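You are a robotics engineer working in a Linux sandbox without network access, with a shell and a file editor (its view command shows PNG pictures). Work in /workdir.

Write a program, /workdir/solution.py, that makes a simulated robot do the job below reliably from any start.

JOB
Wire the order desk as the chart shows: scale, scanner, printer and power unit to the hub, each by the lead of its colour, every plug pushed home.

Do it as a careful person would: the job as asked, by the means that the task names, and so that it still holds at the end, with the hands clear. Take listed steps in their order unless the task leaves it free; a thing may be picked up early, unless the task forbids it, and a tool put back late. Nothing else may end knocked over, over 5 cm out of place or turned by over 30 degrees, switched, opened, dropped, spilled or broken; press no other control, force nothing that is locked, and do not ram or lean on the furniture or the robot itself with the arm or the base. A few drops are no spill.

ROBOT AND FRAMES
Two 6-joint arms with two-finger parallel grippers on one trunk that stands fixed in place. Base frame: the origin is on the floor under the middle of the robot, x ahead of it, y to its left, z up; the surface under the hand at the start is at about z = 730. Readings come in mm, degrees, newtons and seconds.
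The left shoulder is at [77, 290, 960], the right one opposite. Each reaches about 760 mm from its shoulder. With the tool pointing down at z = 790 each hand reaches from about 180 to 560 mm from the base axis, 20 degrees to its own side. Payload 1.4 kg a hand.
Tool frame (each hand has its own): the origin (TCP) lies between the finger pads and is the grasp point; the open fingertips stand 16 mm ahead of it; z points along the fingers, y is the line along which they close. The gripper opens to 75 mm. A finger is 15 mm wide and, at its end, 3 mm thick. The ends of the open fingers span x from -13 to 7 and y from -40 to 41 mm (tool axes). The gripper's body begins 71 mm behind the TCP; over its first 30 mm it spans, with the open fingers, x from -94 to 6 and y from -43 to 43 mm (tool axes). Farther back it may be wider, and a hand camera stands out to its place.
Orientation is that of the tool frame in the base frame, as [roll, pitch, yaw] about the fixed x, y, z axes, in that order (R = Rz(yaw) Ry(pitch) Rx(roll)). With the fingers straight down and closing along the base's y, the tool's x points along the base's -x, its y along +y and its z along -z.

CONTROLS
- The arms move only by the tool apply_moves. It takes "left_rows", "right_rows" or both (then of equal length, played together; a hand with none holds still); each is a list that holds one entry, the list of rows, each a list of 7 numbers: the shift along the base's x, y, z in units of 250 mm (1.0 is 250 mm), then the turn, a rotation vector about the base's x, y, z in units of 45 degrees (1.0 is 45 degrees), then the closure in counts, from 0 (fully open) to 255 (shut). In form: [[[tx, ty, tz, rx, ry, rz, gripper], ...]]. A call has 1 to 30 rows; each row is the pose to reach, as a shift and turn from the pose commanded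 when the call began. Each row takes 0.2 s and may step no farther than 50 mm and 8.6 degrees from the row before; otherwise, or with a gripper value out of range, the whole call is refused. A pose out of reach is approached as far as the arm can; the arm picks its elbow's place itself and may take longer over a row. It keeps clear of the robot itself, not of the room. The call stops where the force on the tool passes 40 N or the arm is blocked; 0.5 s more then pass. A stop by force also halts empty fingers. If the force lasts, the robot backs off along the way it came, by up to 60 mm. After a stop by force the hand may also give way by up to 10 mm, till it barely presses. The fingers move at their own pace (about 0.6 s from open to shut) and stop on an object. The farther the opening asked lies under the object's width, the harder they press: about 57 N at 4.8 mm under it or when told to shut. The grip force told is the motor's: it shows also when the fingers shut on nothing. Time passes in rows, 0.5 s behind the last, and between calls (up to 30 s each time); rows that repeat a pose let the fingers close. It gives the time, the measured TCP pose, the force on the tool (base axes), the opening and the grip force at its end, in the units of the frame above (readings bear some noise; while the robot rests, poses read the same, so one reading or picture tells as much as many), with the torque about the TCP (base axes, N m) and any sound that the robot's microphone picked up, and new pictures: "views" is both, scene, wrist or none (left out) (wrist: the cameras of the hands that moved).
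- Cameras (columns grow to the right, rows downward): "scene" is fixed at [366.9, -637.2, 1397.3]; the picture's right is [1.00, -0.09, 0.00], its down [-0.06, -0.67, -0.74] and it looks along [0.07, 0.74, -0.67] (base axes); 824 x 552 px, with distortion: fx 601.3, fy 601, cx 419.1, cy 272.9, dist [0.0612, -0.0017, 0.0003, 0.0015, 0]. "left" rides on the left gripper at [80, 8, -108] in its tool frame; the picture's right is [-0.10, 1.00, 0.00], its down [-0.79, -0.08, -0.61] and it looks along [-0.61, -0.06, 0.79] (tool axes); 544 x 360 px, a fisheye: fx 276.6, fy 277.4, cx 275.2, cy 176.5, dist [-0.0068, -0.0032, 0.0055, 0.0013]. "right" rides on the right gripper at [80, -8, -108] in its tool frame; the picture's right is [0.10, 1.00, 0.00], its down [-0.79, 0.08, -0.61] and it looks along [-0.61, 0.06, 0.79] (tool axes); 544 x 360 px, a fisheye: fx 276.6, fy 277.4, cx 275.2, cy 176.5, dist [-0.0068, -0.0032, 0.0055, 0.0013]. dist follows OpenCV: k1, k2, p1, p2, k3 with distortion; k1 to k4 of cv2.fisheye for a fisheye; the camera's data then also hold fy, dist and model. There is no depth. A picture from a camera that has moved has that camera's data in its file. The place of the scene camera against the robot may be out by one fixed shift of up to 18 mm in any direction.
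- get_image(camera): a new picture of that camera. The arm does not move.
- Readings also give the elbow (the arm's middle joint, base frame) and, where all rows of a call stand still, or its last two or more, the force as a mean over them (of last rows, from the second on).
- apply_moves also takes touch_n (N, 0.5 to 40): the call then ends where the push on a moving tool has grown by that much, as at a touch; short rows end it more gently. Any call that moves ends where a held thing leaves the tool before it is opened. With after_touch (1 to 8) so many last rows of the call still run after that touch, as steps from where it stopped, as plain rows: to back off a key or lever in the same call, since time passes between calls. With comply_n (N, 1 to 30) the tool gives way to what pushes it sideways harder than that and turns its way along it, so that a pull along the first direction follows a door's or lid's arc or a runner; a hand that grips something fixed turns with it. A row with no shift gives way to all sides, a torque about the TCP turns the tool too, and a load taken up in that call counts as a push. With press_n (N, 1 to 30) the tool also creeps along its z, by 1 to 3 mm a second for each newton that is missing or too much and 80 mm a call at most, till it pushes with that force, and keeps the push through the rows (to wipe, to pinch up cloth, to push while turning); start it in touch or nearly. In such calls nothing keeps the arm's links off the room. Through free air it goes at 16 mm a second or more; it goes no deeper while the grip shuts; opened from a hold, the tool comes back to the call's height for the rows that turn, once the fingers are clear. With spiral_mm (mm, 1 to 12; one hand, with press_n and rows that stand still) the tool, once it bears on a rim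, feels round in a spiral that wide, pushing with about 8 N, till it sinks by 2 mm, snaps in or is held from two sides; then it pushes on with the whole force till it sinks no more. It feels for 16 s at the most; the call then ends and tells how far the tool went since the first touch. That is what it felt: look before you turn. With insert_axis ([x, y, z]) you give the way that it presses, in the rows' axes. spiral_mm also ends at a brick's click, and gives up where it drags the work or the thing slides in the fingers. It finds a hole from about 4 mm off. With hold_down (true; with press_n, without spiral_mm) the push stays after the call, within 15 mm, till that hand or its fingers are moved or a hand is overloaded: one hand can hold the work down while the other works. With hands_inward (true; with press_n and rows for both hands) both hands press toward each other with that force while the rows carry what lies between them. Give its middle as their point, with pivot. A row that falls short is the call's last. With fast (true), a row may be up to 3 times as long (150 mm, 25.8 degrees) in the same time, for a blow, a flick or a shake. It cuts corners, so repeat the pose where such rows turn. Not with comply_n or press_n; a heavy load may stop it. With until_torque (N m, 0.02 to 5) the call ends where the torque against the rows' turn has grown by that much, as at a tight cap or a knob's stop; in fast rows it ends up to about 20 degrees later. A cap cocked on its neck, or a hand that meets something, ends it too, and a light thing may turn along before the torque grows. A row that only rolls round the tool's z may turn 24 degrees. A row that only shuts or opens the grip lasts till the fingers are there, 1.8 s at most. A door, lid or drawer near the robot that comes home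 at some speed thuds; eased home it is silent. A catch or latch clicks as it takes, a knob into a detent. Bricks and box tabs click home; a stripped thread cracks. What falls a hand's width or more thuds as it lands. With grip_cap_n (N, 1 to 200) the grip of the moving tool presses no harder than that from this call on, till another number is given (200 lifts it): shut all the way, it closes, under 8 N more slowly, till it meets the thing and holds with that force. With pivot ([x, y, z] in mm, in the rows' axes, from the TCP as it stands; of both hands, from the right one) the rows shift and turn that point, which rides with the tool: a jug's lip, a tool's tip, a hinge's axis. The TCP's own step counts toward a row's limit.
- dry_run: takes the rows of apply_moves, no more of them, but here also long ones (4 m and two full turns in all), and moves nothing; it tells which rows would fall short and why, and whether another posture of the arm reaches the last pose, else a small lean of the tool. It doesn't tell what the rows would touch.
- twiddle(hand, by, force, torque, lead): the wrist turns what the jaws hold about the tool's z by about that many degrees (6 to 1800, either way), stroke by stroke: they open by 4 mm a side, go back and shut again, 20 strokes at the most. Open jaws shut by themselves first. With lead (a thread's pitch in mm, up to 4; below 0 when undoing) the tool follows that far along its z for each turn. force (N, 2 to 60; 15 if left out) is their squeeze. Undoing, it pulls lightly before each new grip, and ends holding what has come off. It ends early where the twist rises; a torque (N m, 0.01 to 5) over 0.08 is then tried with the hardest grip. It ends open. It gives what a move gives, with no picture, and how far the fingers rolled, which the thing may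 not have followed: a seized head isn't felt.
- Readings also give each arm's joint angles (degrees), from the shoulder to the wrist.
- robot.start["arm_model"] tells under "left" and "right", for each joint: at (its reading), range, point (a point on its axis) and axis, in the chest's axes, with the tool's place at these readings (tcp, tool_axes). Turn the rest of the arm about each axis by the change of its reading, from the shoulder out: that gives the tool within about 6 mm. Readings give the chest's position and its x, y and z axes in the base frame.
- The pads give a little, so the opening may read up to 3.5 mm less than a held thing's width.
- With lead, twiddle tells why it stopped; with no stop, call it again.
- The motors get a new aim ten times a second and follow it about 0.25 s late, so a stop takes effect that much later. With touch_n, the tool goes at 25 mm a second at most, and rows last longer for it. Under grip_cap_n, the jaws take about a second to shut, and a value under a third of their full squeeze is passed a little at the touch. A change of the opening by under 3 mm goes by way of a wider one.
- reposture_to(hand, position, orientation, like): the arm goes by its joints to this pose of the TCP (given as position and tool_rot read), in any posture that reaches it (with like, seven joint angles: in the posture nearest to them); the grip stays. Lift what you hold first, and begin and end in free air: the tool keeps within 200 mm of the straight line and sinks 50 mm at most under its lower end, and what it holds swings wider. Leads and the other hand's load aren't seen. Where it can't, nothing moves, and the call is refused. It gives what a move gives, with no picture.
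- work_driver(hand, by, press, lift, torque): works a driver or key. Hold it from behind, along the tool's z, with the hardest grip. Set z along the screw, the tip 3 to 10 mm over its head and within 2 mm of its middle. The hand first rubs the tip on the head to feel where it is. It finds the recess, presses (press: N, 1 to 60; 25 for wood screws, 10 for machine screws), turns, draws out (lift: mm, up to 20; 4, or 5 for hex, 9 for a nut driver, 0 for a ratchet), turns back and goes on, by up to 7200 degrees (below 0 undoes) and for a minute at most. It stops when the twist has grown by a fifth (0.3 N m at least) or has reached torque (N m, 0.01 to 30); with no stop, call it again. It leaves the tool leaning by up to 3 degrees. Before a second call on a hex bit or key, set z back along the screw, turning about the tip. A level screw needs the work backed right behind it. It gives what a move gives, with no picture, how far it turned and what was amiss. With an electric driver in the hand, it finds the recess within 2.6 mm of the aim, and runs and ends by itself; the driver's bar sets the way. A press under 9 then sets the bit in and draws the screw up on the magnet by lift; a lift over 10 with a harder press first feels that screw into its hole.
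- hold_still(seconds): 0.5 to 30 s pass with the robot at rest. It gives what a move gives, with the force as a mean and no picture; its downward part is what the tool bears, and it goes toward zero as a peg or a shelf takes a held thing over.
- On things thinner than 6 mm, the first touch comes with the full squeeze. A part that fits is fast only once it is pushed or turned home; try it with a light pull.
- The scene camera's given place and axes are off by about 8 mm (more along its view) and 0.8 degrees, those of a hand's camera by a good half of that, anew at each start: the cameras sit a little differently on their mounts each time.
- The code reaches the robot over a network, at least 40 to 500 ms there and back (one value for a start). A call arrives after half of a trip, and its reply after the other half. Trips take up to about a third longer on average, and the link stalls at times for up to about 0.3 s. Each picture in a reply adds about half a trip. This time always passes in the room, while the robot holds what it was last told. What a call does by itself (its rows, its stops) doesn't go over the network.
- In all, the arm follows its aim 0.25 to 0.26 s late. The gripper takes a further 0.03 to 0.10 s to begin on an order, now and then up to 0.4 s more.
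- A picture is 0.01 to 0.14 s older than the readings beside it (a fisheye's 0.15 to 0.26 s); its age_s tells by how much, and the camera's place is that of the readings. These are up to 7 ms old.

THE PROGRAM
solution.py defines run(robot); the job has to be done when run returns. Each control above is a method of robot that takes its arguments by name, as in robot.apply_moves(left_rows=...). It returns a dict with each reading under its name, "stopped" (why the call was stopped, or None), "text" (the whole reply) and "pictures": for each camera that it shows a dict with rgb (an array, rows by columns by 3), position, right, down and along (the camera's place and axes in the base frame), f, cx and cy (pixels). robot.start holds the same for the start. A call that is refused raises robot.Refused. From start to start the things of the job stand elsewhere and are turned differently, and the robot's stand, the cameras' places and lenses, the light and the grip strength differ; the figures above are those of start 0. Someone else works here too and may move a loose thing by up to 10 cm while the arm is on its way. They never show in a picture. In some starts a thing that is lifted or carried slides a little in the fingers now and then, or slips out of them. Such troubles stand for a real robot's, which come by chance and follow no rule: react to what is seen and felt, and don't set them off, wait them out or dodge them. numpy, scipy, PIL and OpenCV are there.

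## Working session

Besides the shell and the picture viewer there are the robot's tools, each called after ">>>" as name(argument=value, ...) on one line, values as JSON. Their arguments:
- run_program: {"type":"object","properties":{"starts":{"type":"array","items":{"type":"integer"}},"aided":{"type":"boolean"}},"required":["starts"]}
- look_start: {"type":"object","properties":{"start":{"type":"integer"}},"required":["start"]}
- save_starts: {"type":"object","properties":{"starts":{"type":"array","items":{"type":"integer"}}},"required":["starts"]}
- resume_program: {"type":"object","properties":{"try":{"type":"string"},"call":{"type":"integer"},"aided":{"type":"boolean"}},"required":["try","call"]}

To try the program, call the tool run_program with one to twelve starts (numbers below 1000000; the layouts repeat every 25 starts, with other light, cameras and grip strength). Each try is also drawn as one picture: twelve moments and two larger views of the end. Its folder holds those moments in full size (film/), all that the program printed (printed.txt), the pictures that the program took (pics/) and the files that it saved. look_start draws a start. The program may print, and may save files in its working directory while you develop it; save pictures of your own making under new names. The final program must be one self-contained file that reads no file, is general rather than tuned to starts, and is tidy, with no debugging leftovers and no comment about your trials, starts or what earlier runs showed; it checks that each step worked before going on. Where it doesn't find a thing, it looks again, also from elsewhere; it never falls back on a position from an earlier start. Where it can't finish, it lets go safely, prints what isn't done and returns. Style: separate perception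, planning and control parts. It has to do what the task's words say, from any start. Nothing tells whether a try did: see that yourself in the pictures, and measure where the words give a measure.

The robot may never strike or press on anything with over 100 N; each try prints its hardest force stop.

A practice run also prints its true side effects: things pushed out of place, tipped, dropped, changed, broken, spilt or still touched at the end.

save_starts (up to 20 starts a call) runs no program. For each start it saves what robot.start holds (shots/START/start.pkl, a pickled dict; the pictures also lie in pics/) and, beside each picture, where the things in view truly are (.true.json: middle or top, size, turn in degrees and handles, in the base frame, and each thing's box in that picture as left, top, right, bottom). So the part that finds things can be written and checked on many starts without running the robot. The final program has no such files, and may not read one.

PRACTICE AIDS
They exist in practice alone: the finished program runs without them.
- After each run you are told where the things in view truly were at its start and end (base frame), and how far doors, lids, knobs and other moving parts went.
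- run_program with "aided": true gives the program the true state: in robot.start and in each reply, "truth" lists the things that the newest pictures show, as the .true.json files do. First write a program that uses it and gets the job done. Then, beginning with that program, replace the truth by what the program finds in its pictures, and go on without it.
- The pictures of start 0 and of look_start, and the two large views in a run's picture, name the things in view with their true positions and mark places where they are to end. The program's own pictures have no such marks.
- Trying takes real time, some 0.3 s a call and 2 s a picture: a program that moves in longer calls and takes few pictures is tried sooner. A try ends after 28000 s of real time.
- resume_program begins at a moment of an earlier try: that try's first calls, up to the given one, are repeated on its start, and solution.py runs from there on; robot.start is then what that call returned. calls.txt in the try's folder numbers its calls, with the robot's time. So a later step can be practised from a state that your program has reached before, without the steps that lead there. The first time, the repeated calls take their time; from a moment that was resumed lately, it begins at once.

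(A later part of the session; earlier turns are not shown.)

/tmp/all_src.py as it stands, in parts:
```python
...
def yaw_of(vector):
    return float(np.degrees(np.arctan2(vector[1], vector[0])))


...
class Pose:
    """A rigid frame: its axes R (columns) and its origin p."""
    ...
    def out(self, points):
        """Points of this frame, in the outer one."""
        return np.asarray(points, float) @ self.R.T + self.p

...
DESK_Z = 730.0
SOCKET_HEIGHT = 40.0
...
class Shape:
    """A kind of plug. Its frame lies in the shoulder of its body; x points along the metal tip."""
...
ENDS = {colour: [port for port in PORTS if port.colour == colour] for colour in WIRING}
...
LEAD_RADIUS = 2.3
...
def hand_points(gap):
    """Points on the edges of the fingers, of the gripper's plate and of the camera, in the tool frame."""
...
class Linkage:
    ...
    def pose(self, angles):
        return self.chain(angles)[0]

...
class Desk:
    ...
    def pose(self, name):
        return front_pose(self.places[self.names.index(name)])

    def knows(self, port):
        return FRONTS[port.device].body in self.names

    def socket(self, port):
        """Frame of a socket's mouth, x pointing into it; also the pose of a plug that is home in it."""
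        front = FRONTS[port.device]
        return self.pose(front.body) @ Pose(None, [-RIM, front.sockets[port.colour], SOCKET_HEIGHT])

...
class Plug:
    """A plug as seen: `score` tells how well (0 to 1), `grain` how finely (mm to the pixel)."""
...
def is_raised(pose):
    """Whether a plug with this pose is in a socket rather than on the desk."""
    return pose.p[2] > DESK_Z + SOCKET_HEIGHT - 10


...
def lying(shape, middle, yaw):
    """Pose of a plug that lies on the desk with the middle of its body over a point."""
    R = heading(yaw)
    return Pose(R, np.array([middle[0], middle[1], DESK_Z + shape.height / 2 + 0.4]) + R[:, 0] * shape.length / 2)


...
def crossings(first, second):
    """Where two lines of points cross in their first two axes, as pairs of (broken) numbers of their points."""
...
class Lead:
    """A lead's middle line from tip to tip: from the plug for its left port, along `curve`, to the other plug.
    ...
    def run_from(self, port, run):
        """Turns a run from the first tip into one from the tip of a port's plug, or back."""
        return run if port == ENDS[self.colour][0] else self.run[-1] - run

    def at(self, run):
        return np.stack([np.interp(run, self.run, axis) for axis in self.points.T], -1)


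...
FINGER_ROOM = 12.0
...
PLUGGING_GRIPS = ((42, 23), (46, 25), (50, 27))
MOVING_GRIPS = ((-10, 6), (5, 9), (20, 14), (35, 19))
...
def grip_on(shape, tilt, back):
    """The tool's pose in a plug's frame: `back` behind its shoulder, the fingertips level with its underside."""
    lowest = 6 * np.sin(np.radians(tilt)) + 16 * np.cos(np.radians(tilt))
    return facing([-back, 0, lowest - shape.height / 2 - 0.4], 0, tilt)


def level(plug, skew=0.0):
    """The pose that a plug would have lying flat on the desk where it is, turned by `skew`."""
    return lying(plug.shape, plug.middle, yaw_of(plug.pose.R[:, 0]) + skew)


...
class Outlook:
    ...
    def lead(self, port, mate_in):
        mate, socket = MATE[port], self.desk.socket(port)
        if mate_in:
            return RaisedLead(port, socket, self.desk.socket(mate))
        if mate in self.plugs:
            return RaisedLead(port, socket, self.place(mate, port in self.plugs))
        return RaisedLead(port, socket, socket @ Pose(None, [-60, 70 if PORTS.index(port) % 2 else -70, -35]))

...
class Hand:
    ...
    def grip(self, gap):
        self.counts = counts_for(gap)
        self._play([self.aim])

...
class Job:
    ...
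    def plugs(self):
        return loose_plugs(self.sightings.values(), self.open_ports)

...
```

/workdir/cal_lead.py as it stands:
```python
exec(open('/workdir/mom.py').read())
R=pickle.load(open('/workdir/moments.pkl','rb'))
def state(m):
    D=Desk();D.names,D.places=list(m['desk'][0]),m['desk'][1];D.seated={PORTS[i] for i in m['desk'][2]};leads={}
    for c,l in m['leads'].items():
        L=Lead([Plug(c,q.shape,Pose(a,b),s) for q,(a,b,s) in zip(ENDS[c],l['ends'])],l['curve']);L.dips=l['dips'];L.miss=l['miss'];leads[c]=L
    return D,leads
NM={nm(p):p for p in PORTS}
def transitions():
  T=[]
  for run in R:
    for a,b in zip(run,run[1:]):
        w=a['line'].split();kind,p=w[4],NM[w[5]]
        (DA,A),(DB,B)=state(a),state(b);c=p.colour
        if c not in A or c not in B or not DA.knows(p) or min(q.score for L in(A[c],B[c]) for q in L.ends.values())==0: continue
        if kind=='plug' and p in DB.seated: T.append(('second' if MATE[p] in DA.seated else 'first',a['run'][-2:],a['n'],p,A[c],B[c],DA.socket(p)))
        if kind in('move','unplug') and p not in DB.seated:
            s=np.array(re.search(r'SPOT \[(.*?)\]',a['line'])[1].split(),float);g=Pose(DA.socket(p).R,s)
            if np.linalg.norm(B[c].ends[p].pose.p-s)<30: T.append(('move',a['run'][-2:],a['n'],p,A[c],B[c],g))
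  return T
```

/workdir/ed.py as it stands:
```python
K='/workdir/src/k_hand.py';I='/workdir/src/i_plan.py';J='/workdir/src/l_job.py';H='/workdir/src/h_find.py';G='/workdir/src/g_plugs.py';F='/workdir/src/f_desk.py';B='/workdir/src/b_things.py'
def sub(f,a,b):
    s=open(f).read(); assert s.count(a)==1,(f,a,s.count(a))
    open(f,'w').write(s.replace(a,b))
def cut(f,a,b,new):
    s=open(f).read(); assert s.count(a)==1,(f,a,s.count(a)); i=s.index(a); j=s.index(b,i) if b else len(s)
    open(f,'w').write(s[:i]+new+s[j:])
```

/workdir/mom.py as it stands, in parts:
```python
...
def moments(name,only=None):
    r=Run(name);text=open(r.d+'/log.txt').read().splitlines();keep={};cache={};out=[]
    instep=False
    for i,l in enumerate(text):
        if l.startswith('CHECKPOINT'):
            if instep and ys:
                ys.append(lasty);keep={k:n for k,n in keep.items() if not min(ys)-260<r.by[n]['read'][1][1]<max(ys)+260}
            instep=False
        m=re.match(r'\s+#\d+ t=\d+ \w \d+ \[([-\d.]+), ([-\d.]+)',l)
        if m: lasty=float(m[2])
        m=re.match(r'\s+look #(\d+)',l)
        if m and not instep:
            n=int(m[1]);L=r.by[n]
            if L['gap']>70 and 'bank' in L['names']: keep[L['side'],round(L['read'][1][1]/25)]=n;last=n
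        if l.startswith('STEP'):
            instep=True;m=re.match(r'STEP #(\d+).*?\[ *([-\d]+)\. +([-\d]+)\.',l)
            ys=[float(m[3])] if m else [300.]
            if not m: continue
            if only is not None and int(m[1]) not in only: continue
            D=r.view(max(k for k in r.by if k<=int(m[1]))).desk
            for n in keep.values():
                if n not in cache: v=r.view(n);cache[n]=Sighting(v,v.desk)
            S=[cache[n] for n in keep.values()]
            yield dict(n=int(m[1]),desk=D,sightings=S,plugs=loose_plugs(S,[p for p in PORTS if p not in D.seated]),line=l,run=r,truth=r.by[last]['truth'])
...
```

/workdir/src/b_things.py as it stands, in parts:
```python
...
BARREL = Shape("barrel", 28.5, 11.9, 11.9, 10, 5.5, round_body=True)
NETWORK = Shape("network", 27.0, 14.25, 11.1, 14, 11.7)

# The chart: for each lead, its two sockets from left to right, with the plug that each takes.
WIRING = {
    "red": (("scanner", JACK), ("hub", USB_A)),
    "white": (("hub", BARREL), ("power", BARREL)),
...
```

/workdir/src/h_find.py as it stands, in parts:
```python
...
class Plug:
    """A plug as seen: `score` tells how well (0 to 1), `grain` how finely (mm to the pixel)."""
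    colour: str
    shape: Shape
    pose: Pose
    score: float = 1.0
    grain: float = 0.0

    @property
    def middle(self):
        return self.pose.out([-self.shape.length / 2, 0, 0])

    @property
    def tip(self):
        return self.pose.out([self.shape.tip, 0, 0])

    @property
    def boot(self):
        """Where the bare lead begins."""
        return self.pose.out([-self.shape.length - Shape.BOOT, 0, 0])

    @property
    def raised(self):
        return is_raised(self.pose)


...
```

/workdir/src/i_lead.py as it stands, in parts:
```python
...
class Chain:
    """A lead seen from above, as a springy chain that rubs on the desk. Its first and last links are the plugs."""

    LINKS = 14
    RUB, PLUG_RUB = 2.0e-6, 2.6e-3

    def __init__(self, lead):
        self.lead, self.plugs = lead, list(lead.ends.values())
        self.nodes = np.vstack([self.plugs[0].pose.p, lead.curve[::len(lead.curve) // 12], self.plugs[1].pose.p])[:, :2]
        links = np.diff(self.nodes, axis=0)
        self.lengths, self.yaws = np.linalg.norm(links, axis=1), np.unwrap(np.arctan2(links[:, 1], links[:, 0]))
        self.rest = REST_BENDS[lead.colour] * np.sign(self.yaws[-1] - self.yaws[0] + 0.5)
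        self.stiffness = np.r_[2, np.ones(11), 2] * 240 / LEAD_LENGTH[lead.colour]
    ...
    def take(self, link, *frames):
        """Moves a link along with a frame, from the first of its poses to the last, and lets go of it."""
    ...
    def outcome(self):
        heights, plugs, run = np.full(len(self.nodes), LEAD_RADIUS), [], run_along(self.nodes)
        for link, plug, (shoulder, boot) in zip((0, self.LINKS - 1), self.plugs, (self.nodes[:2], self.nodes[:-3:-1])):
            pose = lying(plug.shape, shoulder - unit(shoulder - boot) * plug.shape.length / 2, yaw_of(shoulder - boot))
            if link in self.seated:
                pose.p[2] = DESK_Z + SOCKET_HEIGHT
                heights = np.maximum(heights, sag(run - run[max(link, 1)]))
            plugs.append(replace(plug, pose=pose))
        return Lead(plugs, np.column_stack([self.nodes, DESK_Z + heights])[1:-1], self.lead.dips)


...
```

```bash
cd /workdir && python - <<'E'
from ed import *
L='/workdir/src/i_lead.py'
sub(L,"RUB, PLUG_RUB = 2.0e-6, 2.6e-3","RUB, PLUG_RUB = 7.2e-6, 2.9e-3")
sub(L,'''            plugs.append(replace(plug, pose=pose))
''','''            moved = np.linalg.norm(pose.p - plug.pose.p)
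            plugs.append(replace(plug, pose=pose, doubt=min(2 + 0.3 * moved, 10), score=max(plug.score, min(moved / 40, 0.8))))
''')
open(L,'a').write('''

def with_piece_at(lead, link, piece, goal):
    """A lead as it will lie once a piece of it has been drawn to a goal."""
    return Chain(lead).take(link, piece.pose, goal)


def pieces_of(lead, port):
    """The places behind a port's plug where the bare lead lies low: (link, a likeness of a plug that lies there)."""
    curve = lead.curve[::len(lead.curve) // 12]
    for link in range(2, 8) if port == ENDS[lead.colour][0] else range(11, 5, -1):
        start, end = curve[link - 1], curve[link]
        if max(start[2], end[2]) < DESK_Z + 16:
            for way in (end - start, start - end):
                yield link, Plug(lead.colour, PIECE, lying(PIECE, (start + end) / 2, yaw_of(way)))


def clash(lead, points, doubt=0.0, spared=None):
    """A cost, up to 12, for how much things with these points would bear on a lead as they come down.

    The stretch of the lead round the point `spared` does not count.
    """
    near = np.linalg.norm(lead.points - points.mean(0), axis=1) < 110
    if spared is not None:
        near &= np.abs(lead.run - lead.run[np.argmin(np.linalg.norm(lead.points - spared, axis=1))]) > 45
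    if not near.any():
        return 0.0
    radius, top = lead.radius[near, None], lead.points[near, 2:] + lead.radius[near, None]
    apart = np.linalg.norm(lead.points[near, None, :2] - points[:, :2], axis=-1) - radius
    spread = np.hypot(5.0 if lead.foreseen else 2.5, doubt)
    hit = 1 / (1 + np.exp(np.minimum(1.7 * (apart - 2.5) / spread, 30)))
    depth = np.clip((top - points[:, 2]) / np.minimum(top - DESK_Z, 25), 0, 1)
    stiffness = np.interp(lead.from_socket[near], [45, 75, 115, 170], [12, 6, 4.5, 3.5])
    return float((np.maximum(stiffness, 7 * (radius[:, 0] > LEAD_RADIUS)) * (hit * depth).max(1)).max())


def snag(lead, port, goal, other):
    """A cost for lifting a port's plug and carrying it to a goal while another lead lies over its own.

    It is worst if the plug passes over that other lead, which it then hooks and takes along.
    """
    lifted = 0.0
    for mine, theirs in crossings(lead.points, other.points) * Lead.SPACING:
        known = [(abs(run - mine), chance) for colour, run, chance in lead.dips if colour == other.colour and abs(run - mine) < 50]
        chance = min(known)[1] if known else float(other.foreseen or other.at(theirs)[2] > DESK_Z + 10)
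        lifted = max(lifted, chance * np.interp(lead.run_from(port, mine), [80, 140, 230], [1, 0.6, 0.15]))
    path = np.array([lead.ends[port].tip, goal.out([-50 * is_raised(goal), 0, 0]), goal.p])
    if lifted and len(crossings(path, other.points)) % 2:
        return 10 * lifted
    return lifted * (3.0 if other.loose_ports else 0.5)
''')
sub(H,'''    """A plug as seen: `score` tells how well (0 to 1), `grain` how finely (mm to the pixel)."""''','''    """A plug as seen: `score` tells how well (0 to 1), `grain` how finely (mm to the pixel).

    One whose place is only foreseen has a `doubt` (mm).
    """''')
sub(H,'''    grain: float = 0.0
''','''    grain: float = 0.0
    doubt: float = 0.0
''')
sub(B,'''NETWORK = Shape("network", 27.0, 14.25, 11.1, 14, 11.7)
''','''NETWORK = Shape("network", 27.0, 14.25, 11.1, 14, 11.7)

# A piece of bare lead, as the fingers make room for it.
PIECE = Shape("piece", 20.0, 10.0, 4.6, 0, 0)
''')
E
cat > /tmp/c5.py <<'E'
exec(open('/workdir/cal_lead.py').read())
def taking(shape, pose, grip):
    axis = [(x, 0, shape.height / 2) for x in np.arange(-shape.length, 1, 4)]
    points = pose.out(np.vstack([axis, grip.out(hand_points(shape.width + FINGER_ROOM)), grip.out(hand_points(shape.width))]))
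    return points[points[:, 2] < DESK_Z + SOCKET_HEIGHT + 10]
G=dict(PLUGGING_GRIPS+MOVING_GRIPS)
for run in R:
    text=open('/workdir/runs/%s/log.txt'%run[0]['run']).read()
    for a,b in zip(run,run[1:]+[None]):
        w=a['line'].split();kind,p=w[4],NM[w[5]]
        if kind not in('plug','move') or (a['run'][-2:] in('45','48') and a['n']>370): continue
        D,A=state(a)
        if p.colour not in A or not D.knows(p): continue
        L=A[p.colour];plug=L.ends[p];tilt=int(w[8]);pts=taking(p.shape,level(plug),grip_on(p.shape,tilt,G[tilt]))
        g=D.socket(p) if kind=='plug' else Pose(None,np.array(re.search(r'SPOT \[(.*?)\]',a['line'])[1].split(),float))
        cl={o.colour[0]:round(clash(o,pts,0,plug.middle if o is L else None),1) for o in A.values()};sn={o.colour[0]:round(float(snag(L,p,g,o)),1) for o in A.values() if o is not L}
        seg=text[text.index(a['line']):];seg=seg[:seg.find('CHECKPOINT')];sb=re.findall('SETBACK (.*)',seg)
        mv=''
        if b:
            DB,B=state(b)
            for c in A:
                if c!=p.colour and c in B:
                    d=max([np.linalg.norm(A[c].ends[q].middle-B[c].ends[q].middle) for q in A[c].loose_ports if A[c].ends[q].score and B[c].ends[q].score],default=0)
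                    if d>10: mv+=' %s moved %.0f'%(c[0],d)
        if max(cl.values())>1 or max(sn.values())>1 or mv or (sb and not any(k in sb[0] for k in('slid','reach'))):
            print(a['run'][-2:],a['n'],kind,w[5],'clash',{k:v for k,v in cl.items() if v>.5} or '','snag',{k:v for k,v in sn.items() if v>.2} or '',mv,'=>' if sb else '',*[s[4:30] for s in sb])
E
python /tmp/c5.py | tr -d "'{}"
```

```text
26 46 plug r/hub clash w: 1.8 snag   => plug has slid in the finge
26 223 plug b/hub clash w: 4.6 snag   => plug is out of reach
26 269 plug b/hub clash w: 5.3 snag   => plug is not where it was s
26 303 plug b/hub clash w: 5.2 snag w: 0.5  => fingers do not get down to
26 375 plug w/pow clash  snag b: 2.7  
28 28 plug y/hub clash  snag r: 1.6  => plug sits badly in the fin
28 79 plug r/hub clash  snag y: 1.1  y moved 15 
28 118 plug r/sca clash  snag y: 1.1  
30 187 plug r/sca clash y: 1.5 snag   
30 213 plug y/hub clash r: 2.1 snag   
31 71 plug r/sca clash  snag y: 2.1  
31 169 plug b/hub clash w: 4.8 snag   
31 196 plug w/pow clash  snag b: 2.1  
32 181 plug w/hub clash b: 1.7 snag b: 10.0  => plug is not where it was s
32 193 move w/hub clash  snag b: 10.0  
33 299 plug y/hub clash r: 6.9 snag   => fingers do not hold the pl
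33 315 plug y/hub clash r: 6.9 snag   => fingers do not get down to
33 329 move y/hub clash r: 6.6 snag   => fingers do not hold the pl
33 345 plug y/hub clash r: 5.9 snag   r moved 43 => plug sits badly in the fin
34 13 plug r/sca clash  snag y: 1.3  y moved 23 
34 41 plug r/hub clash  snag y: 1.8  y moved 32 
34 141 plug y/hub clash r: 1.9 snag   
34 180 plug w/hub clash  snag   => plug is not where it was s
34 255 plug w/hub clash  snag b: 1.6  => plug is out of reach
34 259 plug b/hub clash  snag w: 1.2  
34 310 plug b/hub clash  snag w: 1.1  
34 339 move w/hub clash y: 4.4 snag y: 10.0, b: 1.7  
36 141 plug w/hub clash  snag b: 1.4  b moved 35 
36 169 plug w/pow clash  snag b: 1.4  
37 217 plug y/hub clash r: 4.8 snag r: 0.5  => thing is in the hands way
37 245 plug y/hub clash r: 3.8 snag r: 0.5  => plug is not where it was s
37 276 plug y/hub clash r: 2.4 snag r: 0.5  => plug sits badly in the fin
37 298 move y/hub clash r: 3.9 snag r: 0.5  
37 321 plug y/hub clash r: 3.4 snag r: 0.5  
40 181 plug b/hub clash w: 6.9 snag   => fingers do not get down to
40 192 plug b/hub clash w: 6.9 snag   
42 39 move r/sca clash  snag y: 1.5  
42 103 plug w/pow clash  snag b: 1.0  b moved 14 
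42 134 plug w/hub clash  snag b: 1.9  b moved 38 
42 165 plug y/hub clash  snag r: 1.2  r moved 29 
42 229 plug y/sca clash  snag r: 0.4  r moved 63 
42 259 plug b/hub clash w: 3.9 snag   => plug sits badly in the fin
42 306 plug r/hub clash y: 3.3 snag y: 1.5  
53 25 plug y/hub clash  snag r: 1.6  r moved 13 => plug sits badly in the fin
53 108 plug r/hub clash  snag y: 1.3  
53 139 plug r/sca clash  snag y: 1.1  
25 62 plug w/pow clash  snag b: 1.5  b moved 28 
25 91 plug w/hub clash  snag b: 1.8  b moved 41 
25 279 plug b/hub clash w: 4.5 snag w: 4.4  => plug sits badly in the fin
35 136 plug w/hub clash  snag b: 1.5  
39 236 plug w/pow clash  snag b: 1.9  
41 158 plug b/hub clash w: 1.4 snag   
41 214 plug y/hub clash r: 7.0 snag   r moved 14 => fingers do not hold the pl
41 230 plug y/hub clash r: 6.9 snag   
43 29 plug w/pow clash  snag b: 1.5  b moved 56 
43 60 plug w/hub clash  snag b: 1.3  b moved 24 
44 215 plug w/pow clash  snag   => plug sits badly in the fin
45 195 plug b/hub clash w: 6.9 snag w: 9.6  w moved 70 
45 270 plug r/hub clash y: 4.2 snag   
45 323 move w/pow clash  snag b: 0.4  => plug is not where it was s
45 336 plug w/pow clash  snag b: 0.4  => plug is not where it was s
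45 349 move w/hub clash b: 3.1 snag b: 0.4  => plug is not where it was s
45 356 plug w/pow clash  snag b: 0.4  => plug is not where it was s
45 362 move w/pow clash  snag   => plug is not where it was s
45 368 plug w/pow clash  snag   => plug is not where it was s
46 278 plug y/hub clash r: 6.8 snag   => fingers do not get down to
46 291 plug y/hub clash r: 6.9 snag   
48 12 plug r/hub clash  snag w: 3.0  w moved 30 
48 93 plug y/hub clash  snag r: 9.8  r moved 16 
48 156 plug w/pow clash  snag r: 1.4, b: 2.2  b moved 54 
48 184 move r/sca clash y: 2.5 snag y: 0.5  => fingers do not hold the pl
48 200 move b/hub clash r: 0.9, w: 2.6 snag   
48 344 move r/sca clash y: 2.7 snag y: 0.5  
48 366 plug r/sca clash y: 0.7 snag y: 0.3  w moved 22 => plug has slid in the finge
49 199 plug b/hub clash w: 4.9 snag   => fingers do not get down to
49 261 move b/hub clash w: 4.3 snag w: 0.5  
49 374 plug b/hub clash w: 2.8 snag w: 0.5  => plug sits badly in the fin
49 389 plug b/hub clash w: 1.0 snag w: 3.5  
```

```bash
cd /workdir && ls && wc -l src/*.py && cat src/a_*.py src/b_*.py
```

```text
A.pkl
A_keep.pkl
T.pkl
T0.pkl
__pycache__
ba0.py
ba1.pkl
ba1.py
ba2.py
banks.py
boot.py
build.py
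build_t.py
build_t2.py
build_t3.py
cal_lead.py
cal_plug.py
cal_plug2.py
clean_t.py
dev.py
dg.sh
ds.py
ed.py
ev_find.py
ev_show.py
ev_sum.py
exp.py
fr.py
fr2.py
fr3.py
fr4.py
geo.py
grip.py
head.py
head2.py
headviews.pkl
inh.py
kin.py
lay.py
lg.sh
lib.py
meas_t.py
mom.py
moments.pkl
mont.py
off.py
pics
probe.py
runs
rv.py
sb.sh
sets.pkl
shim.py
shots
sol_013.py
solution.py
src
src_013
src_020
src_024
start0
t1.py
t_find.py
top.py
v
    93 src/a_head.py
    70 src/b_print.py
   142 src/b_things.py
    50 src/b_zarm.py
    82 src/c_view.py
   118 src/d_fronts.py
    61 src/e_hand.py
   187 src/f_desk.py
    91 src/g_plugs.py
   256 src/h_find.py
   155 src/h_lead.py
   115 src/i_lead.py
   376 src/i_plan.py
   144 src/k_hand.py
   512 src/l_job.py
  2452 total
"""Wires the order desk: four leads, eight plugs, each pushed home in the socket of its colour.

The arms' readings are off by degrees, so every fine measure is taken from a hand camera: the print
on the devices' fronts tells where the camera is, and a plug's outline tells where the plug is.
Units are mm and degrees. The file has four parts: models, perception, planning and control.
"""
import base64
import itertools
import zlib
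from collections import Counter
from contextlib import suppress
from dataclasses import dataclass, replace
from functools import lru_cache

import cv2
import numpy as np
from scipy import ndimage
from scipy.spatial.transform import Rotation


# ======================================================================================
# Geometry
# ======================================================================================

def turn(vector):
    """Rotation matrix of a rotation vector in degrees."""
    return cv2.Rodrigues(np.radians(np.asarray(vector, float)))[0]


def turn_vector(matrix):
    return Rotation.from_matrix(matrix).as_rotvec(degrees=True)


def heading(yaw, pitch=0.0, roll=0.0):
    """Axes of a thing whose x points along yaw, raised by pitch."""
    return turn([0, 0, yaw]) @ turn([0, -pitch, 0]) @ turn([roll, 0, 0])


def yaw_of(vector):
    return float(np.degrees(np.arctan2(vector[1], vector[0])))


def wrap(angle):
    return (angle + 180.0) % 360.0 - 180.0


def unit(vector):
    return vector / (np.linalg.norm(vector, axis=-1, keepdims=True) + 1e-12)


def pitch_of(vector):
    return float(np.degrees(np.arctan2(vector[2], np.hypot(vector[0], vector[1]))))


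class Pose:
    """A rigid frame: its axes R (columns) and its origin p."""

    def __init__(self, R=None, p=(0.0, 0.0, 0.0)):
        self.R = np.eye(3) if R is None else np.asarray(R, float)
        self.p = np.asarray(p, float)

    def __matmul__(self, other):
        return Pose(self.R @ other.R, self.R @ other.p + self.p)

    @property
    def inv(self):
        return Pose(self.R.T, -self.R.T @ self.p)

    def out(self, points):
        """Points of this frame, in the outer one."""
        return np.asarray(points, float) @ self.R.T + self.p

    def into(self, points):
        return (np.asarray(points, float) - self.p) @ self.R

    def shifted(self, by):
        return Pose(self.R, self.p + by)

    def nudged(self, step, about=None):
        """Turned by step[:3] about a point (the origin if none), then shifted by step[3:]."""
        about = self.p if about is None else about
        R = turn(step[:3])
        return Pose(R @ self.R, about + R @ (self.p - about) + step[3:])

    def step_to(self, other):
        return np.r_[turn_vector(other.R @ self.R.T), other.p - self.p]


def between(start, end, most_mm, most_degrees):
    """Poses in even steps from start (left out) to end."""
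    step = start.step_to(end)
    count = int(max(1, np.ceil(np.linalg.norm(step[3:]) / most_mm), np.ceil(np.linalg.norm(step[:3]) / most_degrees)))
    return [start.nudged(step * (k + 1) / count) for k in range(count)]


# ======================================================================================
# The print on each front (words, socket mouths, colour strips): a picture with four levels
# of ink, PRINT_GRAIN mm to the pixel, four pixels to the byte, compressed.
# ======================================================================================

PRINT = {
    "hub": """
eNrtmjFv20YUx9+xEQmIQJ0hMWoL1S0ZkiHWVzh5iIcsLmAZSAzUGdxBNiAuHZSisi7fgC0qFWgWD3bRyEC9aJCCWPRHuCyZOUgB6i4ZGEBUIbLv
jrSiNrFhAlFSNPwDguTH44/v3r33aFEHkOqTFlk7+5RZI6sXjcwc9QG2nzCAMsACQDy4hIbr7N+D9dYTRpxwHweWgdiF4Gh4ETsXBkwPQxtIwKDO
oR1Bwr56wSKTFyQt6QEAPT2yjTAcwxI4jPStMPSl+XoJB+7jhyvoa2kNSvHMrIbDTX/HAy1EtiCeshbwfBrKqwnk4LEwYjfWPcMvOQzZnHgZy1fT
dEIXZ8NuQwVu4VlEuirVg3lGbTJENznU3djv3WIF6l9ZHJyI7WdUfCgjHcMFypEt3TDVFcE59HTfEnIyNdpa00YbkYfH0ncGW6AfCqh7MfsYp9eF
LCc9V7HdaJKUQdcQkJNsF9lGZO+Sril0jyK7ikHUXNKJ/EaHduUHc12ANYzZNYyxvDYZ7Cu2mLAfxuynnTfsDtQohogyh327oEZXlb3+kyLhecU9
KB/H7PoqaJKt2VXF7k/YZzHp1mRMJmycesdkh7y9OMWmga3iAnnElr9mEZv6TLF1HrGDhlo0ynXPeE0quJbtpWn2cQXge/NRk+/RxprWJ2fZ5mNk
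UbeQ/TDHJzmovcJ3g5fjPFEUOthxjfDQR1s7V5ywe+tDHFQzmo0f9mjoa8Ev8foshlz5XSkOoWo8j9gwHyi/Tbui2KNS5DemJea3J9lmY8LGHJRs
rfnoV5sebKEnPK4eS9SiRBpDVRu0z6zLkk1HAZuO96AEhr+h2NrpG78baiW0P9lTO495MrDOKtp0ZZ5g8gdQJSMvttKip2ooZNM5iP4YfV2xSThh
d+URMsTqc3herqUR+b2KiSTzm4zWe6wKTsTeQrbMb+vgiC+x6fzG4Zi9yJZDJ2sJptA8ErI6l36LOGeP0Yx12cVpU1aT1RNlvcV2Vy1ew6MFXHkf
2Bs21rJk1ydsbFgYKZcE2JBoo6SddQ6nYdnmYGOIp5iIKkSNrX4aQAFj3QHdLYSBFjclyUaehXHyoDDtN4aU4zXrjIbhsoCoLrGXyT4osNxM8RBy
Xtwdhyo797GTYnIUp9hx7bSBTthb8gwccA2uYxtu4RyvxZn8B8AO9lmMk30N9P2o/5cx5+6vqm6eKZWgFLXNjDzBxopagAeg74EuLr6NyLvAxbeP
VKlSpUqV6mOqFGkm7FakmbCjf5q0D8wuXX6W55jPZWdLe29/G22oxVlnlzKfz74BX7zNjkezS5nPZ/N3GN8TGwcSPiv25Nj7Z2dg8jggZX8A9izX
cpY5+O7amWHNz7JXzbTH/nfuDbO8p83yXpwqVapUqf7vCv+p1JyaU3Nq/uTMqVKlen9fTi8+fCV+TKGeT5BkaD3ePnKevozeDPWjq8ETsa3ox+Fz
tTTNNkUSNOk1e9L7cx2qxGy12SDe3nJJaT4U2Lxtuhm2qIKzzWDehvtMbeq5B78HsM3JEzBG8ndrM0wC1/tg8u986lp23dchq4fCPHR1uZPDGZPg
jtzQ45ljMMJA59m74TgBG+NoPH+9lhO9ol/ZYPk7TZe+8MyXQyCjo+VxbhAYg2e0D4bvrAi64TsJ2S/xVH6s9XOP+W2Qu206lD0DzaVNj/Jd065R
HPSqgOzHboElYmsDH3RW1fqbP9tV0L05KBfYMR4xXriULdHG7iYHw6UrYm5DUJ6MLRxbZ1ufjZymqJLDYRZuWafjCXszDDYZ/jWH7JWThGxD5IaK
3SoO2uapp9j7YJwYLwSF/GbQpRH7ZG6FJ2K7GGuyi2y5XWaEjrazcLOCUUV2E9lL1AbFpuh0MrbmQY5B/g6yseYckYf253BzAdSGmB/FHFvCw3MR
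W9C7JzTBWhJfVl5+hW+RPYA6sjt5uJGVbDe7LEzME37Gdgt3E+UJ1Fs+fFPWxAM4uAcFToudBbihl/aAHGwTYbwca4MtU67L3DKm+OtekqLPYRnv
7hP3KhR8WGTGwdoVuEpaWP87Q2Ak/I30+hnZY7PEaWl/+YmaVZnJfYk4VV0+ho83p1zHV8aOuvtk1+ICi2ypPrr+BhHUJCs=
""",
    "scanner": """
eNrt17FO20AcBvDvLmBLeCgDXWqJzB2KX+HagdlD0qEMLB4IUskahiT3CB4gXTvA0HTIwpAM8b3CPYKHLBVDOxjJRoqvdw4gYYMrdSmV8pcsRf45
d5c7K/cd8IJrs/Xwcbuq3fwCIN/wZjyeYSssqVA5A1XMVWqJ5qKkUVtI2IqRg6wFLynpHO4C9jWHpWWQVtRK4XyRoFpnnYqSFM392Ci5OqnqErtk
pfEue0L3yJVRKt2qztHH1KglHf7EdyMyM2pLVz6hYrQ06vzoVpSmRF3nRpu3k7isdkKztmBavfOD0mRFcGN7gSbXOmCkNFliJEInhiu1Rmb8lTVy
JByjc9PRozoeX2CLwQpJiADoYF3r+v9r06/TTt1rTjhlzysF+PNqAWHNoAD/b7W+5fpR1f+i+tn4w0yua10vpl6pR/VrrS9P13X/v9peXQTYeLjl
4/UqjXdVWFxOiBMQ1tGPeSojIjebAIkmCVFKx8gYgjWkgMWFWlKlTDCkmZXY2cfUJG4htXKbR+99fWtpNIGv0+AUwxQiplJIm+tIqMPlYKU6ZOpz
QJRimFA5jG0+BRpxoSQDPLOTzPoYTKk8vmrw/oNCXBZKkj2cfqay02vw6PzMTjaLyOmq0Ct68NjpLg2DdxYf/kzsfFJEXdJNjNo3XdZzPoTB1j4f
tP1GLlYx2cpMy04ueM8a8cAasZ7u9+bwLmLPm0ZvheyRMQ/Id6M0to0Shr7LETTPXHmELg+g29AqiTmt0Bhze0GmJ4x8PYKndXin02Im9xNy+2mh
98eLQM9LoJ8YtFtU6gNCEZ31GuXhDtDagcW24TBvkhEfb+/X17osLblZ3I1/9879BgPJ2RI=
""",
    "power": """
eNrt1j1OwzAUB/C/g5IgeciEhGBoB+bmCuYGDGSBgRmWnqDUR+hAb1AGsrAwFKR+HCFwgg5hgIkhSClDjR1Qa9dGTJWg6pviXxzn2fl4Bv5IkIse
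SAfBYZqmfK7Bx5CFE0RPQohsrnH3LFP6mIy6bK6XCHKpNJNHi2HvQUpbC6BvqZcDA6e2tiydfGlka2jp97iRnYMcoTY2tC/z9QrUuK4YIii8Ek1T
m93TjMySIQzdF4KhLaamktsXYE90gHN92X21fgk2sTbhH7n0+sSBHiPc1m2gbusBsGtrveq+HDIDfxXqvps7M/cs3DN2r84PK7mJfxaRMOJto7/r
OsWO/Rk3GBmVwB1IT6uQIx6KGVBC1t/FH0NwmrcZBpC1WqumPGAxkxU2zLRxZdWG1Bh0rL+ASuVJVtP/PZRXBTriMTOVyMxo1oCpcv8g79Va0pir
TUffUAbVi7wXppKq/TCBkW9Ytdv6JNDM6fOx2mbpkwjElL7eqGv0dEl6RRK1ffBX/BA/AcZRUqs=
""",
    "printer": """
eNrt2L9O20AcB/DvXZvccEMYwgCIsrZIhCdodUxdM8QM7RtQqWHo0j/A9Q3cIWLtkAV3yEIlUwnCI5g38BCqKlVbBg8GFP96tqGtZA843eC+Upwo
0ucu/t2dFf0Am7I4QJs5aNacWUfdWDHSPJZENDAvXYEFLJbDnAU3Z5chi8WB49SeD3pVfmRkWGg+8UmVklA8FUsOp2NHhvWrs+5aLI4+nYP/rKDY
ZOkkFgNKwH9UYvLUF0feHnhSiYmxL0bpvVVj7MKvXkk2QRJPxbZ9OQ1r+fLgmaeqVTLBUnZw3IolgYxFetaq7ZJmdrodc8g79lFnY2OTpkFZziyz
zDLL/ofZ2Njc4n8J1zmzzLK7xWzubGqdtHlyldk2mJN3UBicWqfWXlczpX2aYaIeAXPsC7lglLiSEi3Ua8hdoskqUTCkb0UmLgbBS6DFiSKkF3kx
PJN6G3JMlOwQnZi3IpOuCA17wEcsBj9nhw23Hkm9o2RQnzR33BpLVFcXmWbtLWCRBTgEj7AlNXyp3x6LwIyzau4iRqPYnV0wI12xLfAQLanwTug3
oThGxhBBFlnaWnv8D1sxzDcsypmCuTaOC4wnLlZydpD/SJdHUn32czb21iYouTd0E5WxUT0tyXpsKhlK9WolZ0Tv6bKs8cZeBBkbD0PwXxRKIi3V
5tLTjPU21ojisgXnYc48BT7eUNLtKsPk7nVJJiIq3Sf9hykL0xFG6YosKKk3731PWct8GbOS2eaAvtlci9zNJjZPNSUCoTfZ5R9mFrRk3djHdE/+
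ZZqHQu+DrhbAzPWkyOr9urvca8/nbJSNsy8NGwYp++p9MNfiAtQ8Ty17fj4b6wPzGnspW802F9Gpj4WS1v96D7NO5z5UytpmHIUmwwzmFTqY2+i1
O6i7t/yZ8xvnOpY+
""",
    "scale": """
eNrt2b1u01AUB/D/dUks1UMZqERTqJ+g8RNALwydGQgS7cDShSLoytLEvIEZ6FCWDGmluIIuGVDVxDyCF5gzpJVIJWAwkpPWPhynsCDRuupFFHpP
pMi5cn459+NcyzGg438M4fv3+b2CZd9vysK984sGUSphkqwRkVuLlIjksejO8YGsxSrEA+rBorAUUBM7bRWiXEkwQSGmE2DnrQIxhZXA7ndhxRBD
NaKZwlmPYB3B+LQtFfQaYynm7sZZqkbviatiHDnNqjjKRLNeUiV2RDsTrXrJUyOK4d3PmThTL9WVjGNiHG59GYnNZSWimYxlFWgmKAdpS4VoHZm0
Ru85x1p/O1ZSMxEv7lrIYiCLAwXiIXXtr3C6ViIIoq9k73GdLuzISngZieG5i0YQDeCEsCIzNrjLwUgsVE6Jk3bmyYpEgeV7/OLdvDBqdOiU+HrW
zP8Jse+fGFta1KIWtahFLf5VcTw7ra5StLMrZqRFLV4MUf0K13uPFrV44cRLead5rjt2HTouUkycsxi0qEUtalGHjssSV35tmJSnnvL7KHU8gzxB
vWWKpjDFLds9EfRwC0so+k1ANFGSmM0v2hTZh7HVTwNq1GQVMIeJSSkCtLmKB4BFXhCdSXTbNdl55C6JWAQui1Y4Zb+sCZIsZp231/a+vTuTKKtt
lFf4uy1B70ciHFwxyN09FgtiP1zFbKHYd3OLu7AXQxaN/TDrdQ9lYOwg/CHC2HRnUV5efB3mFF903mFifuihNfah+4xnIvW4i+bHLouv7vMZ5hqL
M42ZYl6RBizK6Qgt82P0LJv9wVPu+/4ei6P/YGbmWbR7N0VecSBZBM9syzqMMxHVNz9/aPTE+7kxEm/kFl2s8mDy2LXsYZYdN70FVg5YtLNxNHpG
+BRONJtXdCRuo/qQ2ciRVc5xXNqP3HIHnfaxaDWMjV2Um4+N/KLTj+3NGNEqnGDNtfaq5jBt8/HGYr/BGfuVHV7h0+sLOUWusCKFReqi8RzjK+Qa
xFW4t4TSdrrg84iWfM8Jcd144If5V3kBqHAHr/LS4eWyII93Cm4tZE9r70BkH4vrnuINatxXLRZ9qXoXvaYvJH8yvgNGwuBZ
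""",
}


# ======================================================================================
# Models of the things
# ======================================================================================

DESK_Z = 730.0
SOCKET_HEIGHT = 40.0
STRIP_HEIGHT = 22.5
PRINT_GRAIN = 0.5
PRINT_TOP, PRINT_BOTTOM = 66.0, 4.0


class Front:
    """A device's front, in the frame of the body that it belongs to (y to the left, z up).

    Hub, scanner and power unit are screwed down in one line and make up one body, the bank.
    `rows` are the lines of print (first, last, height) besides the sockets' own words and strips.
    """

    def __init__(self, name, body, left, right, sockets, rows):
        self.name, self.body, self.left, self.right, self.sockets = name, body, left, right, sockets
        self.pale = body != "bank"
        packed = np.frombuffer(zlib.decompress(base64.b64decode(PRINT[name])), np.uint8)
        levels = np.stack([packed >> shift & 3 for shift in (6, 4, 2, 0)], 1)
        self.ink = levels.reshape(-1, round((left - right) / PRINT_GRAIN)).astype(np.float32) / 3
        self.outline = np.array([(u, v) for u in np.linspace(left, right, 5) for v in (PRINT_BOTTOM, PRINT_TOP)])
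        patches = []
        for middle in sockets.values():
            patches += [(middle + side, STRIP_HEIGHT, 7, 6.5) for side in (-14, 14)]
            patches += [(middle + side, 58.5, 7, 6.5) for side in (-13, -4.5, 4.5, 13)]
            patches += [(middle, SOCKET_HEIGHT, 10, 8)]
        for first, last, height in rows:
            patches += [(u, height, 7, 6.5) for u in np.linspace(first, last, int(abs(last - first) / 9) + 2)]
        self.patches = np.array(patches, float)


FRONTS = {front.name: front for front in (
    Front("hub", "bank", 92, -92, {"red": 69.0, "yellow": 23.0, "blue": -23.0, "white": -69.0}, [(45, -45, 10.5)]),
    Front("scanner", "bank", 171, 111, {"red": 141.0}, [(163, 119, 10.5)]),
    Front("power", "bank", -119, -163, {"white": -141.0}, [(-134, -148, 10.5)]),
    Front("printer", "printer", 22, -88, {"blue": 0.0}, [(-10, -77, 10.5)]),
    Front("scale", "scale", 142, -22, {"yellow": 0.0}, [(102, 25, 11), (136, 72, 30), (136, 72, 54)]),
)}
BODIES = {"bank": FRONTS["hub"], "printer": FRONTS["printer"], "scale": FRONTS["scale"]}


def box(low, high):
    return np.array([(x, y, z) for x in (low[0], high[0]) for y in (low[1], high[1]) for z in (low[2], high[2])], float)


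# The devices as boxes (lowest and highest corner) in the frame of their body.
BOXES = {
    "bank": [((0, -95, 0), (135, 95, 68)), ((0, 111, 0), (90, 171, 68)), ((0, -164, 0), (90, -118, 68)),
             ((-1, 112, 138), (68, 171, 188)), ((45, 128, 68), (80, 154, 150))],
    "printer": [((0, -157, 0), (150, 23, 85)), ((15, -157, 85), (150, 23, 128))],
    "scale": [((0, -28, 0), (190, 152, 75))],
}


class Shape:
    """A kind of plug. Its frame lies in the shoulder of its body; x points along the metal tip."""

    BOOT = 10.0

    def __init__(self, name, length, width, height, tip, tip_width, round_body=False):
        self.name, self.length, self.width, self.height = name, length, width, height
        self.tip, self.tip_width, self.round = tip, tip_width, round_body
        angles = np.radians(np.arange(0, 360, 15) + 7.5)
        circle = np.stack([np.cos(angles), np.sin(angles)], 1)
        bevel = 1.0
        corner = np.array([width, height]) / 2 - bevel
        rim = circle * (width / 2 - bevel) if round_body else np.sign(circle) * corner
        self.body = np.vstack([self._ring(x, rim + circle * bevel * grow) for x, grow in
                               ((0, 0.3), (-0.3, 0.75), (-bevel, 1), (bevel - length, 1), (0.3 - length, 0.75), (-length, 0.3))])
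        self.boot = np.vstack([self._ring(-length, circle * 4.0), self._ring(-length - self.BOOT, circle * 3.0)])
        self.tail = np.vstack([self._ring(-length - self.BOOT - x, circle * 2.3) for x in (0, 8)])

    @staticmethod
    def _ring(x, points):
        return np.column_stack([np.full(len(points), float(x)), points])


USB_A = Shape("USB-A", 27.0, 16.2, 9.2, 10, 12)
USB_C = Shape("USB-C", 26.7, 13.3, 8.3, 7, 8.3)
JACK = Shape("jack", 28.3, 11.55, 11.55, 14, 3.5, round_body=True)
BARREL = Shape("barrel", 28.5, 11.9, 11.9, 10, 5.5, round_body=True)
NETWORK = Shape("network", 27.0, 14.25, 11.1, 14, 11.7)

# A piece of bare lead, as the fingers make room for it.
PIECE = Shape("piece", 20.0, 10.0, 4.6, 0, 0)

# The chart: for each lead, its two sockets from left to right, with the plug that each takes.
WIRING = {
    "red": (("scanner", JACK), ("hub", USB_A)),
    "white": (("hub", BARREL), ("power", BARREL)),
    "yellow": (("scale", USB_C), ("hub", USB_A)),
    "blue": (("hub", NETWORK), ("printer", NETWORK)),
}


@dataclass(frozen=True)
class Port:
    device: str
    colour: str
    shape: Shape

    def __str__(self):
        return f"the {self.colour} lead's plug in the {self.device}"


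PORTS = [Port(device, colour, shape) for colour, ends in WIRING.items() for device, shape in ends]
MATE = {port: other for port in PORTS for other in PORTS if other.colour == port.colour and other != port}
ENDS = {colour: [port for port in PORTS if port.colour == colour] for colour in WIRING}
SCALE_PORT = Port("scale", "yellow", USB_C)

# A lead's length between its boots, and its bends at rest: at both boots and at eleven even places between them.
LEAD_LENGTH = {"red": 266.0, "white": 266.0, "yellow": 360.0, "blue": 360.0}
SHORT_BENDS = np.radians([1, -10, 3, 19, 26, 33, 36, 33, 26, 19, 3, -10, 1])
LONG_BENDS = np.radians([1, -7, 26, 29, 22, 14, 10, 14, 22, 29, 26, -7, 1])
REST_BENDS = {"red": SHORT_BENDS, "white": SHORT_BENDS, "yellow": LONG_BENDS, "blue": LONG_BENDS}
LEAD_RADIUS = 2.3

# A socket's mouth stands out of its front by so much, and a plug that is home rests against it.
RIM = 0.8

# A finger's corners in the tool frame, y counted outward from its pad.
FINGER = np.array([(6, 0, 16), (6, 2.4, 16), (-4.5, 0, 16), (-4.5, 2.4, 16), (6, 7.5, -10), (6, 0, -10),
                   (6, 24.5, -49), (6, 25.5, -68), (6, 0, -68), (-45, 0, -40), (-45, 20, -60), (-18, 0, -3)], float)
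FINGER_PIECES = ((0, 1, 2, 3, 4, 5, 11), (4, 5, 6, 7, 8, 9, 10, 11))


def hand_points(gap):
    """Points on the edges of the fingers, of the gripper's plate and of the camera, in the tool frame."""
    half = gap / 2
    edges = [[(6, half + 25, -66), (6, half + 7, -10), (6, half + 2.4, 16), (-5, half + 2.4, 16), (-40, half + 14, -22),
              (-60, half + 22, -36), (-96, 36, -48), (-96, 0, -48)],
             [(-96, 0, -70), (-96, 42, -70), (3, 42, -70), (3, 42, -83), (-96, 42, -83), (-96, 0, -100)],
             [(75, 22, -100), (105, 22, -112), (90, 22, -138)], [(105, 22, -112), (105, 0, -112)]]
    points = np.vstack([np.linspace(a, b, int(np.linalg.norm(np.subtract(a, b)) / 8) + 2)
                        for edge in edges for a, b in zip(edge, edge[1:])])
    return np.vstack([points, points * [1, -1, 1]])


class Linkage:
    """An arm's kinematics, and its joints as springs with friction. Poses are as read."""

    JOINTS = [0, 1, 3, 4, 5, 6]
    STIFFNESS = np.radians([80.0, 80.0, 80.0, 10.0, 10.0, 10.0]) * 1000
    DEAD_BAND = np.array([0.18, 0.43, 0.30, 0.33, 0.24, 0.24])
    WRIST_RADIUS = 30.0

    def __init__(self, start, side):
        model, chest = start["arm_model"][side], np.array(start["chest position"])
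        self.at = np.array(model["at"])[self.JOINTS]
        self.range = np.array(model["range"], float)[self.JOINTS]
        self.points = np.array(model["point"])[self.JOINTS] + chest
        self.axes = unit(np.array(model["axis"], float)[self.JOINTS])
        self.rest = Pose(Rotation.from_matrix(np.array(model["tool_axes"]).T).as_matrix(), model["tcp"] + chest)

    def chain(self, angles):
        """The tool's pose, and each joint's axis and point, at these angles."""
        link, axes, points = Pose(), [], []
        for axis, point, angle in zip(self.axes, self.points, angles - self.at):
            axes.append(link.R @ axis)
            points.append(link.out(point))
            link = link @ Pose().nudged(np.r_[axis * angle, 0, 0, 0], point)
        return link @ self.rest, np.array(axes), np.array(points)

    def pose(self, angles):
        return self.chain(angles)[0]

    def solve(self, pose, angles):
        """Joint angles for a pose, starting from near ones."""
        for _ in range(30):
            tool, axes, points = self.chain(angles)
            jacobian = np.vstack([axes.T, np.radians(np.cross(axes, tool.p - points)).T])
            step = np.linalg.solve(jacobian.T @ jacobian + 1e-4 * np.eye(6), jacobian.T @ tool.step_to(pose))
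            angles = angles + step * min(1.0, 25 / (np.abs(step).max() + 1e-9))
            if np.abs(step).max() < 0.002:
                break
        return angles

    def wrist_points(self, angles):
        """Middles of the balls that hold the wrist's motors."""
        tool, axes, points = self.chain(angles)
        return np.vstack([np.linspace(tool.out([-44, 0, -115]), points[3], 6), points[4] + np.outer([-10, 15], axes[4])])

    def wind_up(self, angles, force, point):
        """How far the joints' aims must lead their angles for the tool to exert a force at a point."""
        _, axes, points = self.chain(angles)
        return np.cross(axes, point - points) @ force / self.STIFFNESS
```

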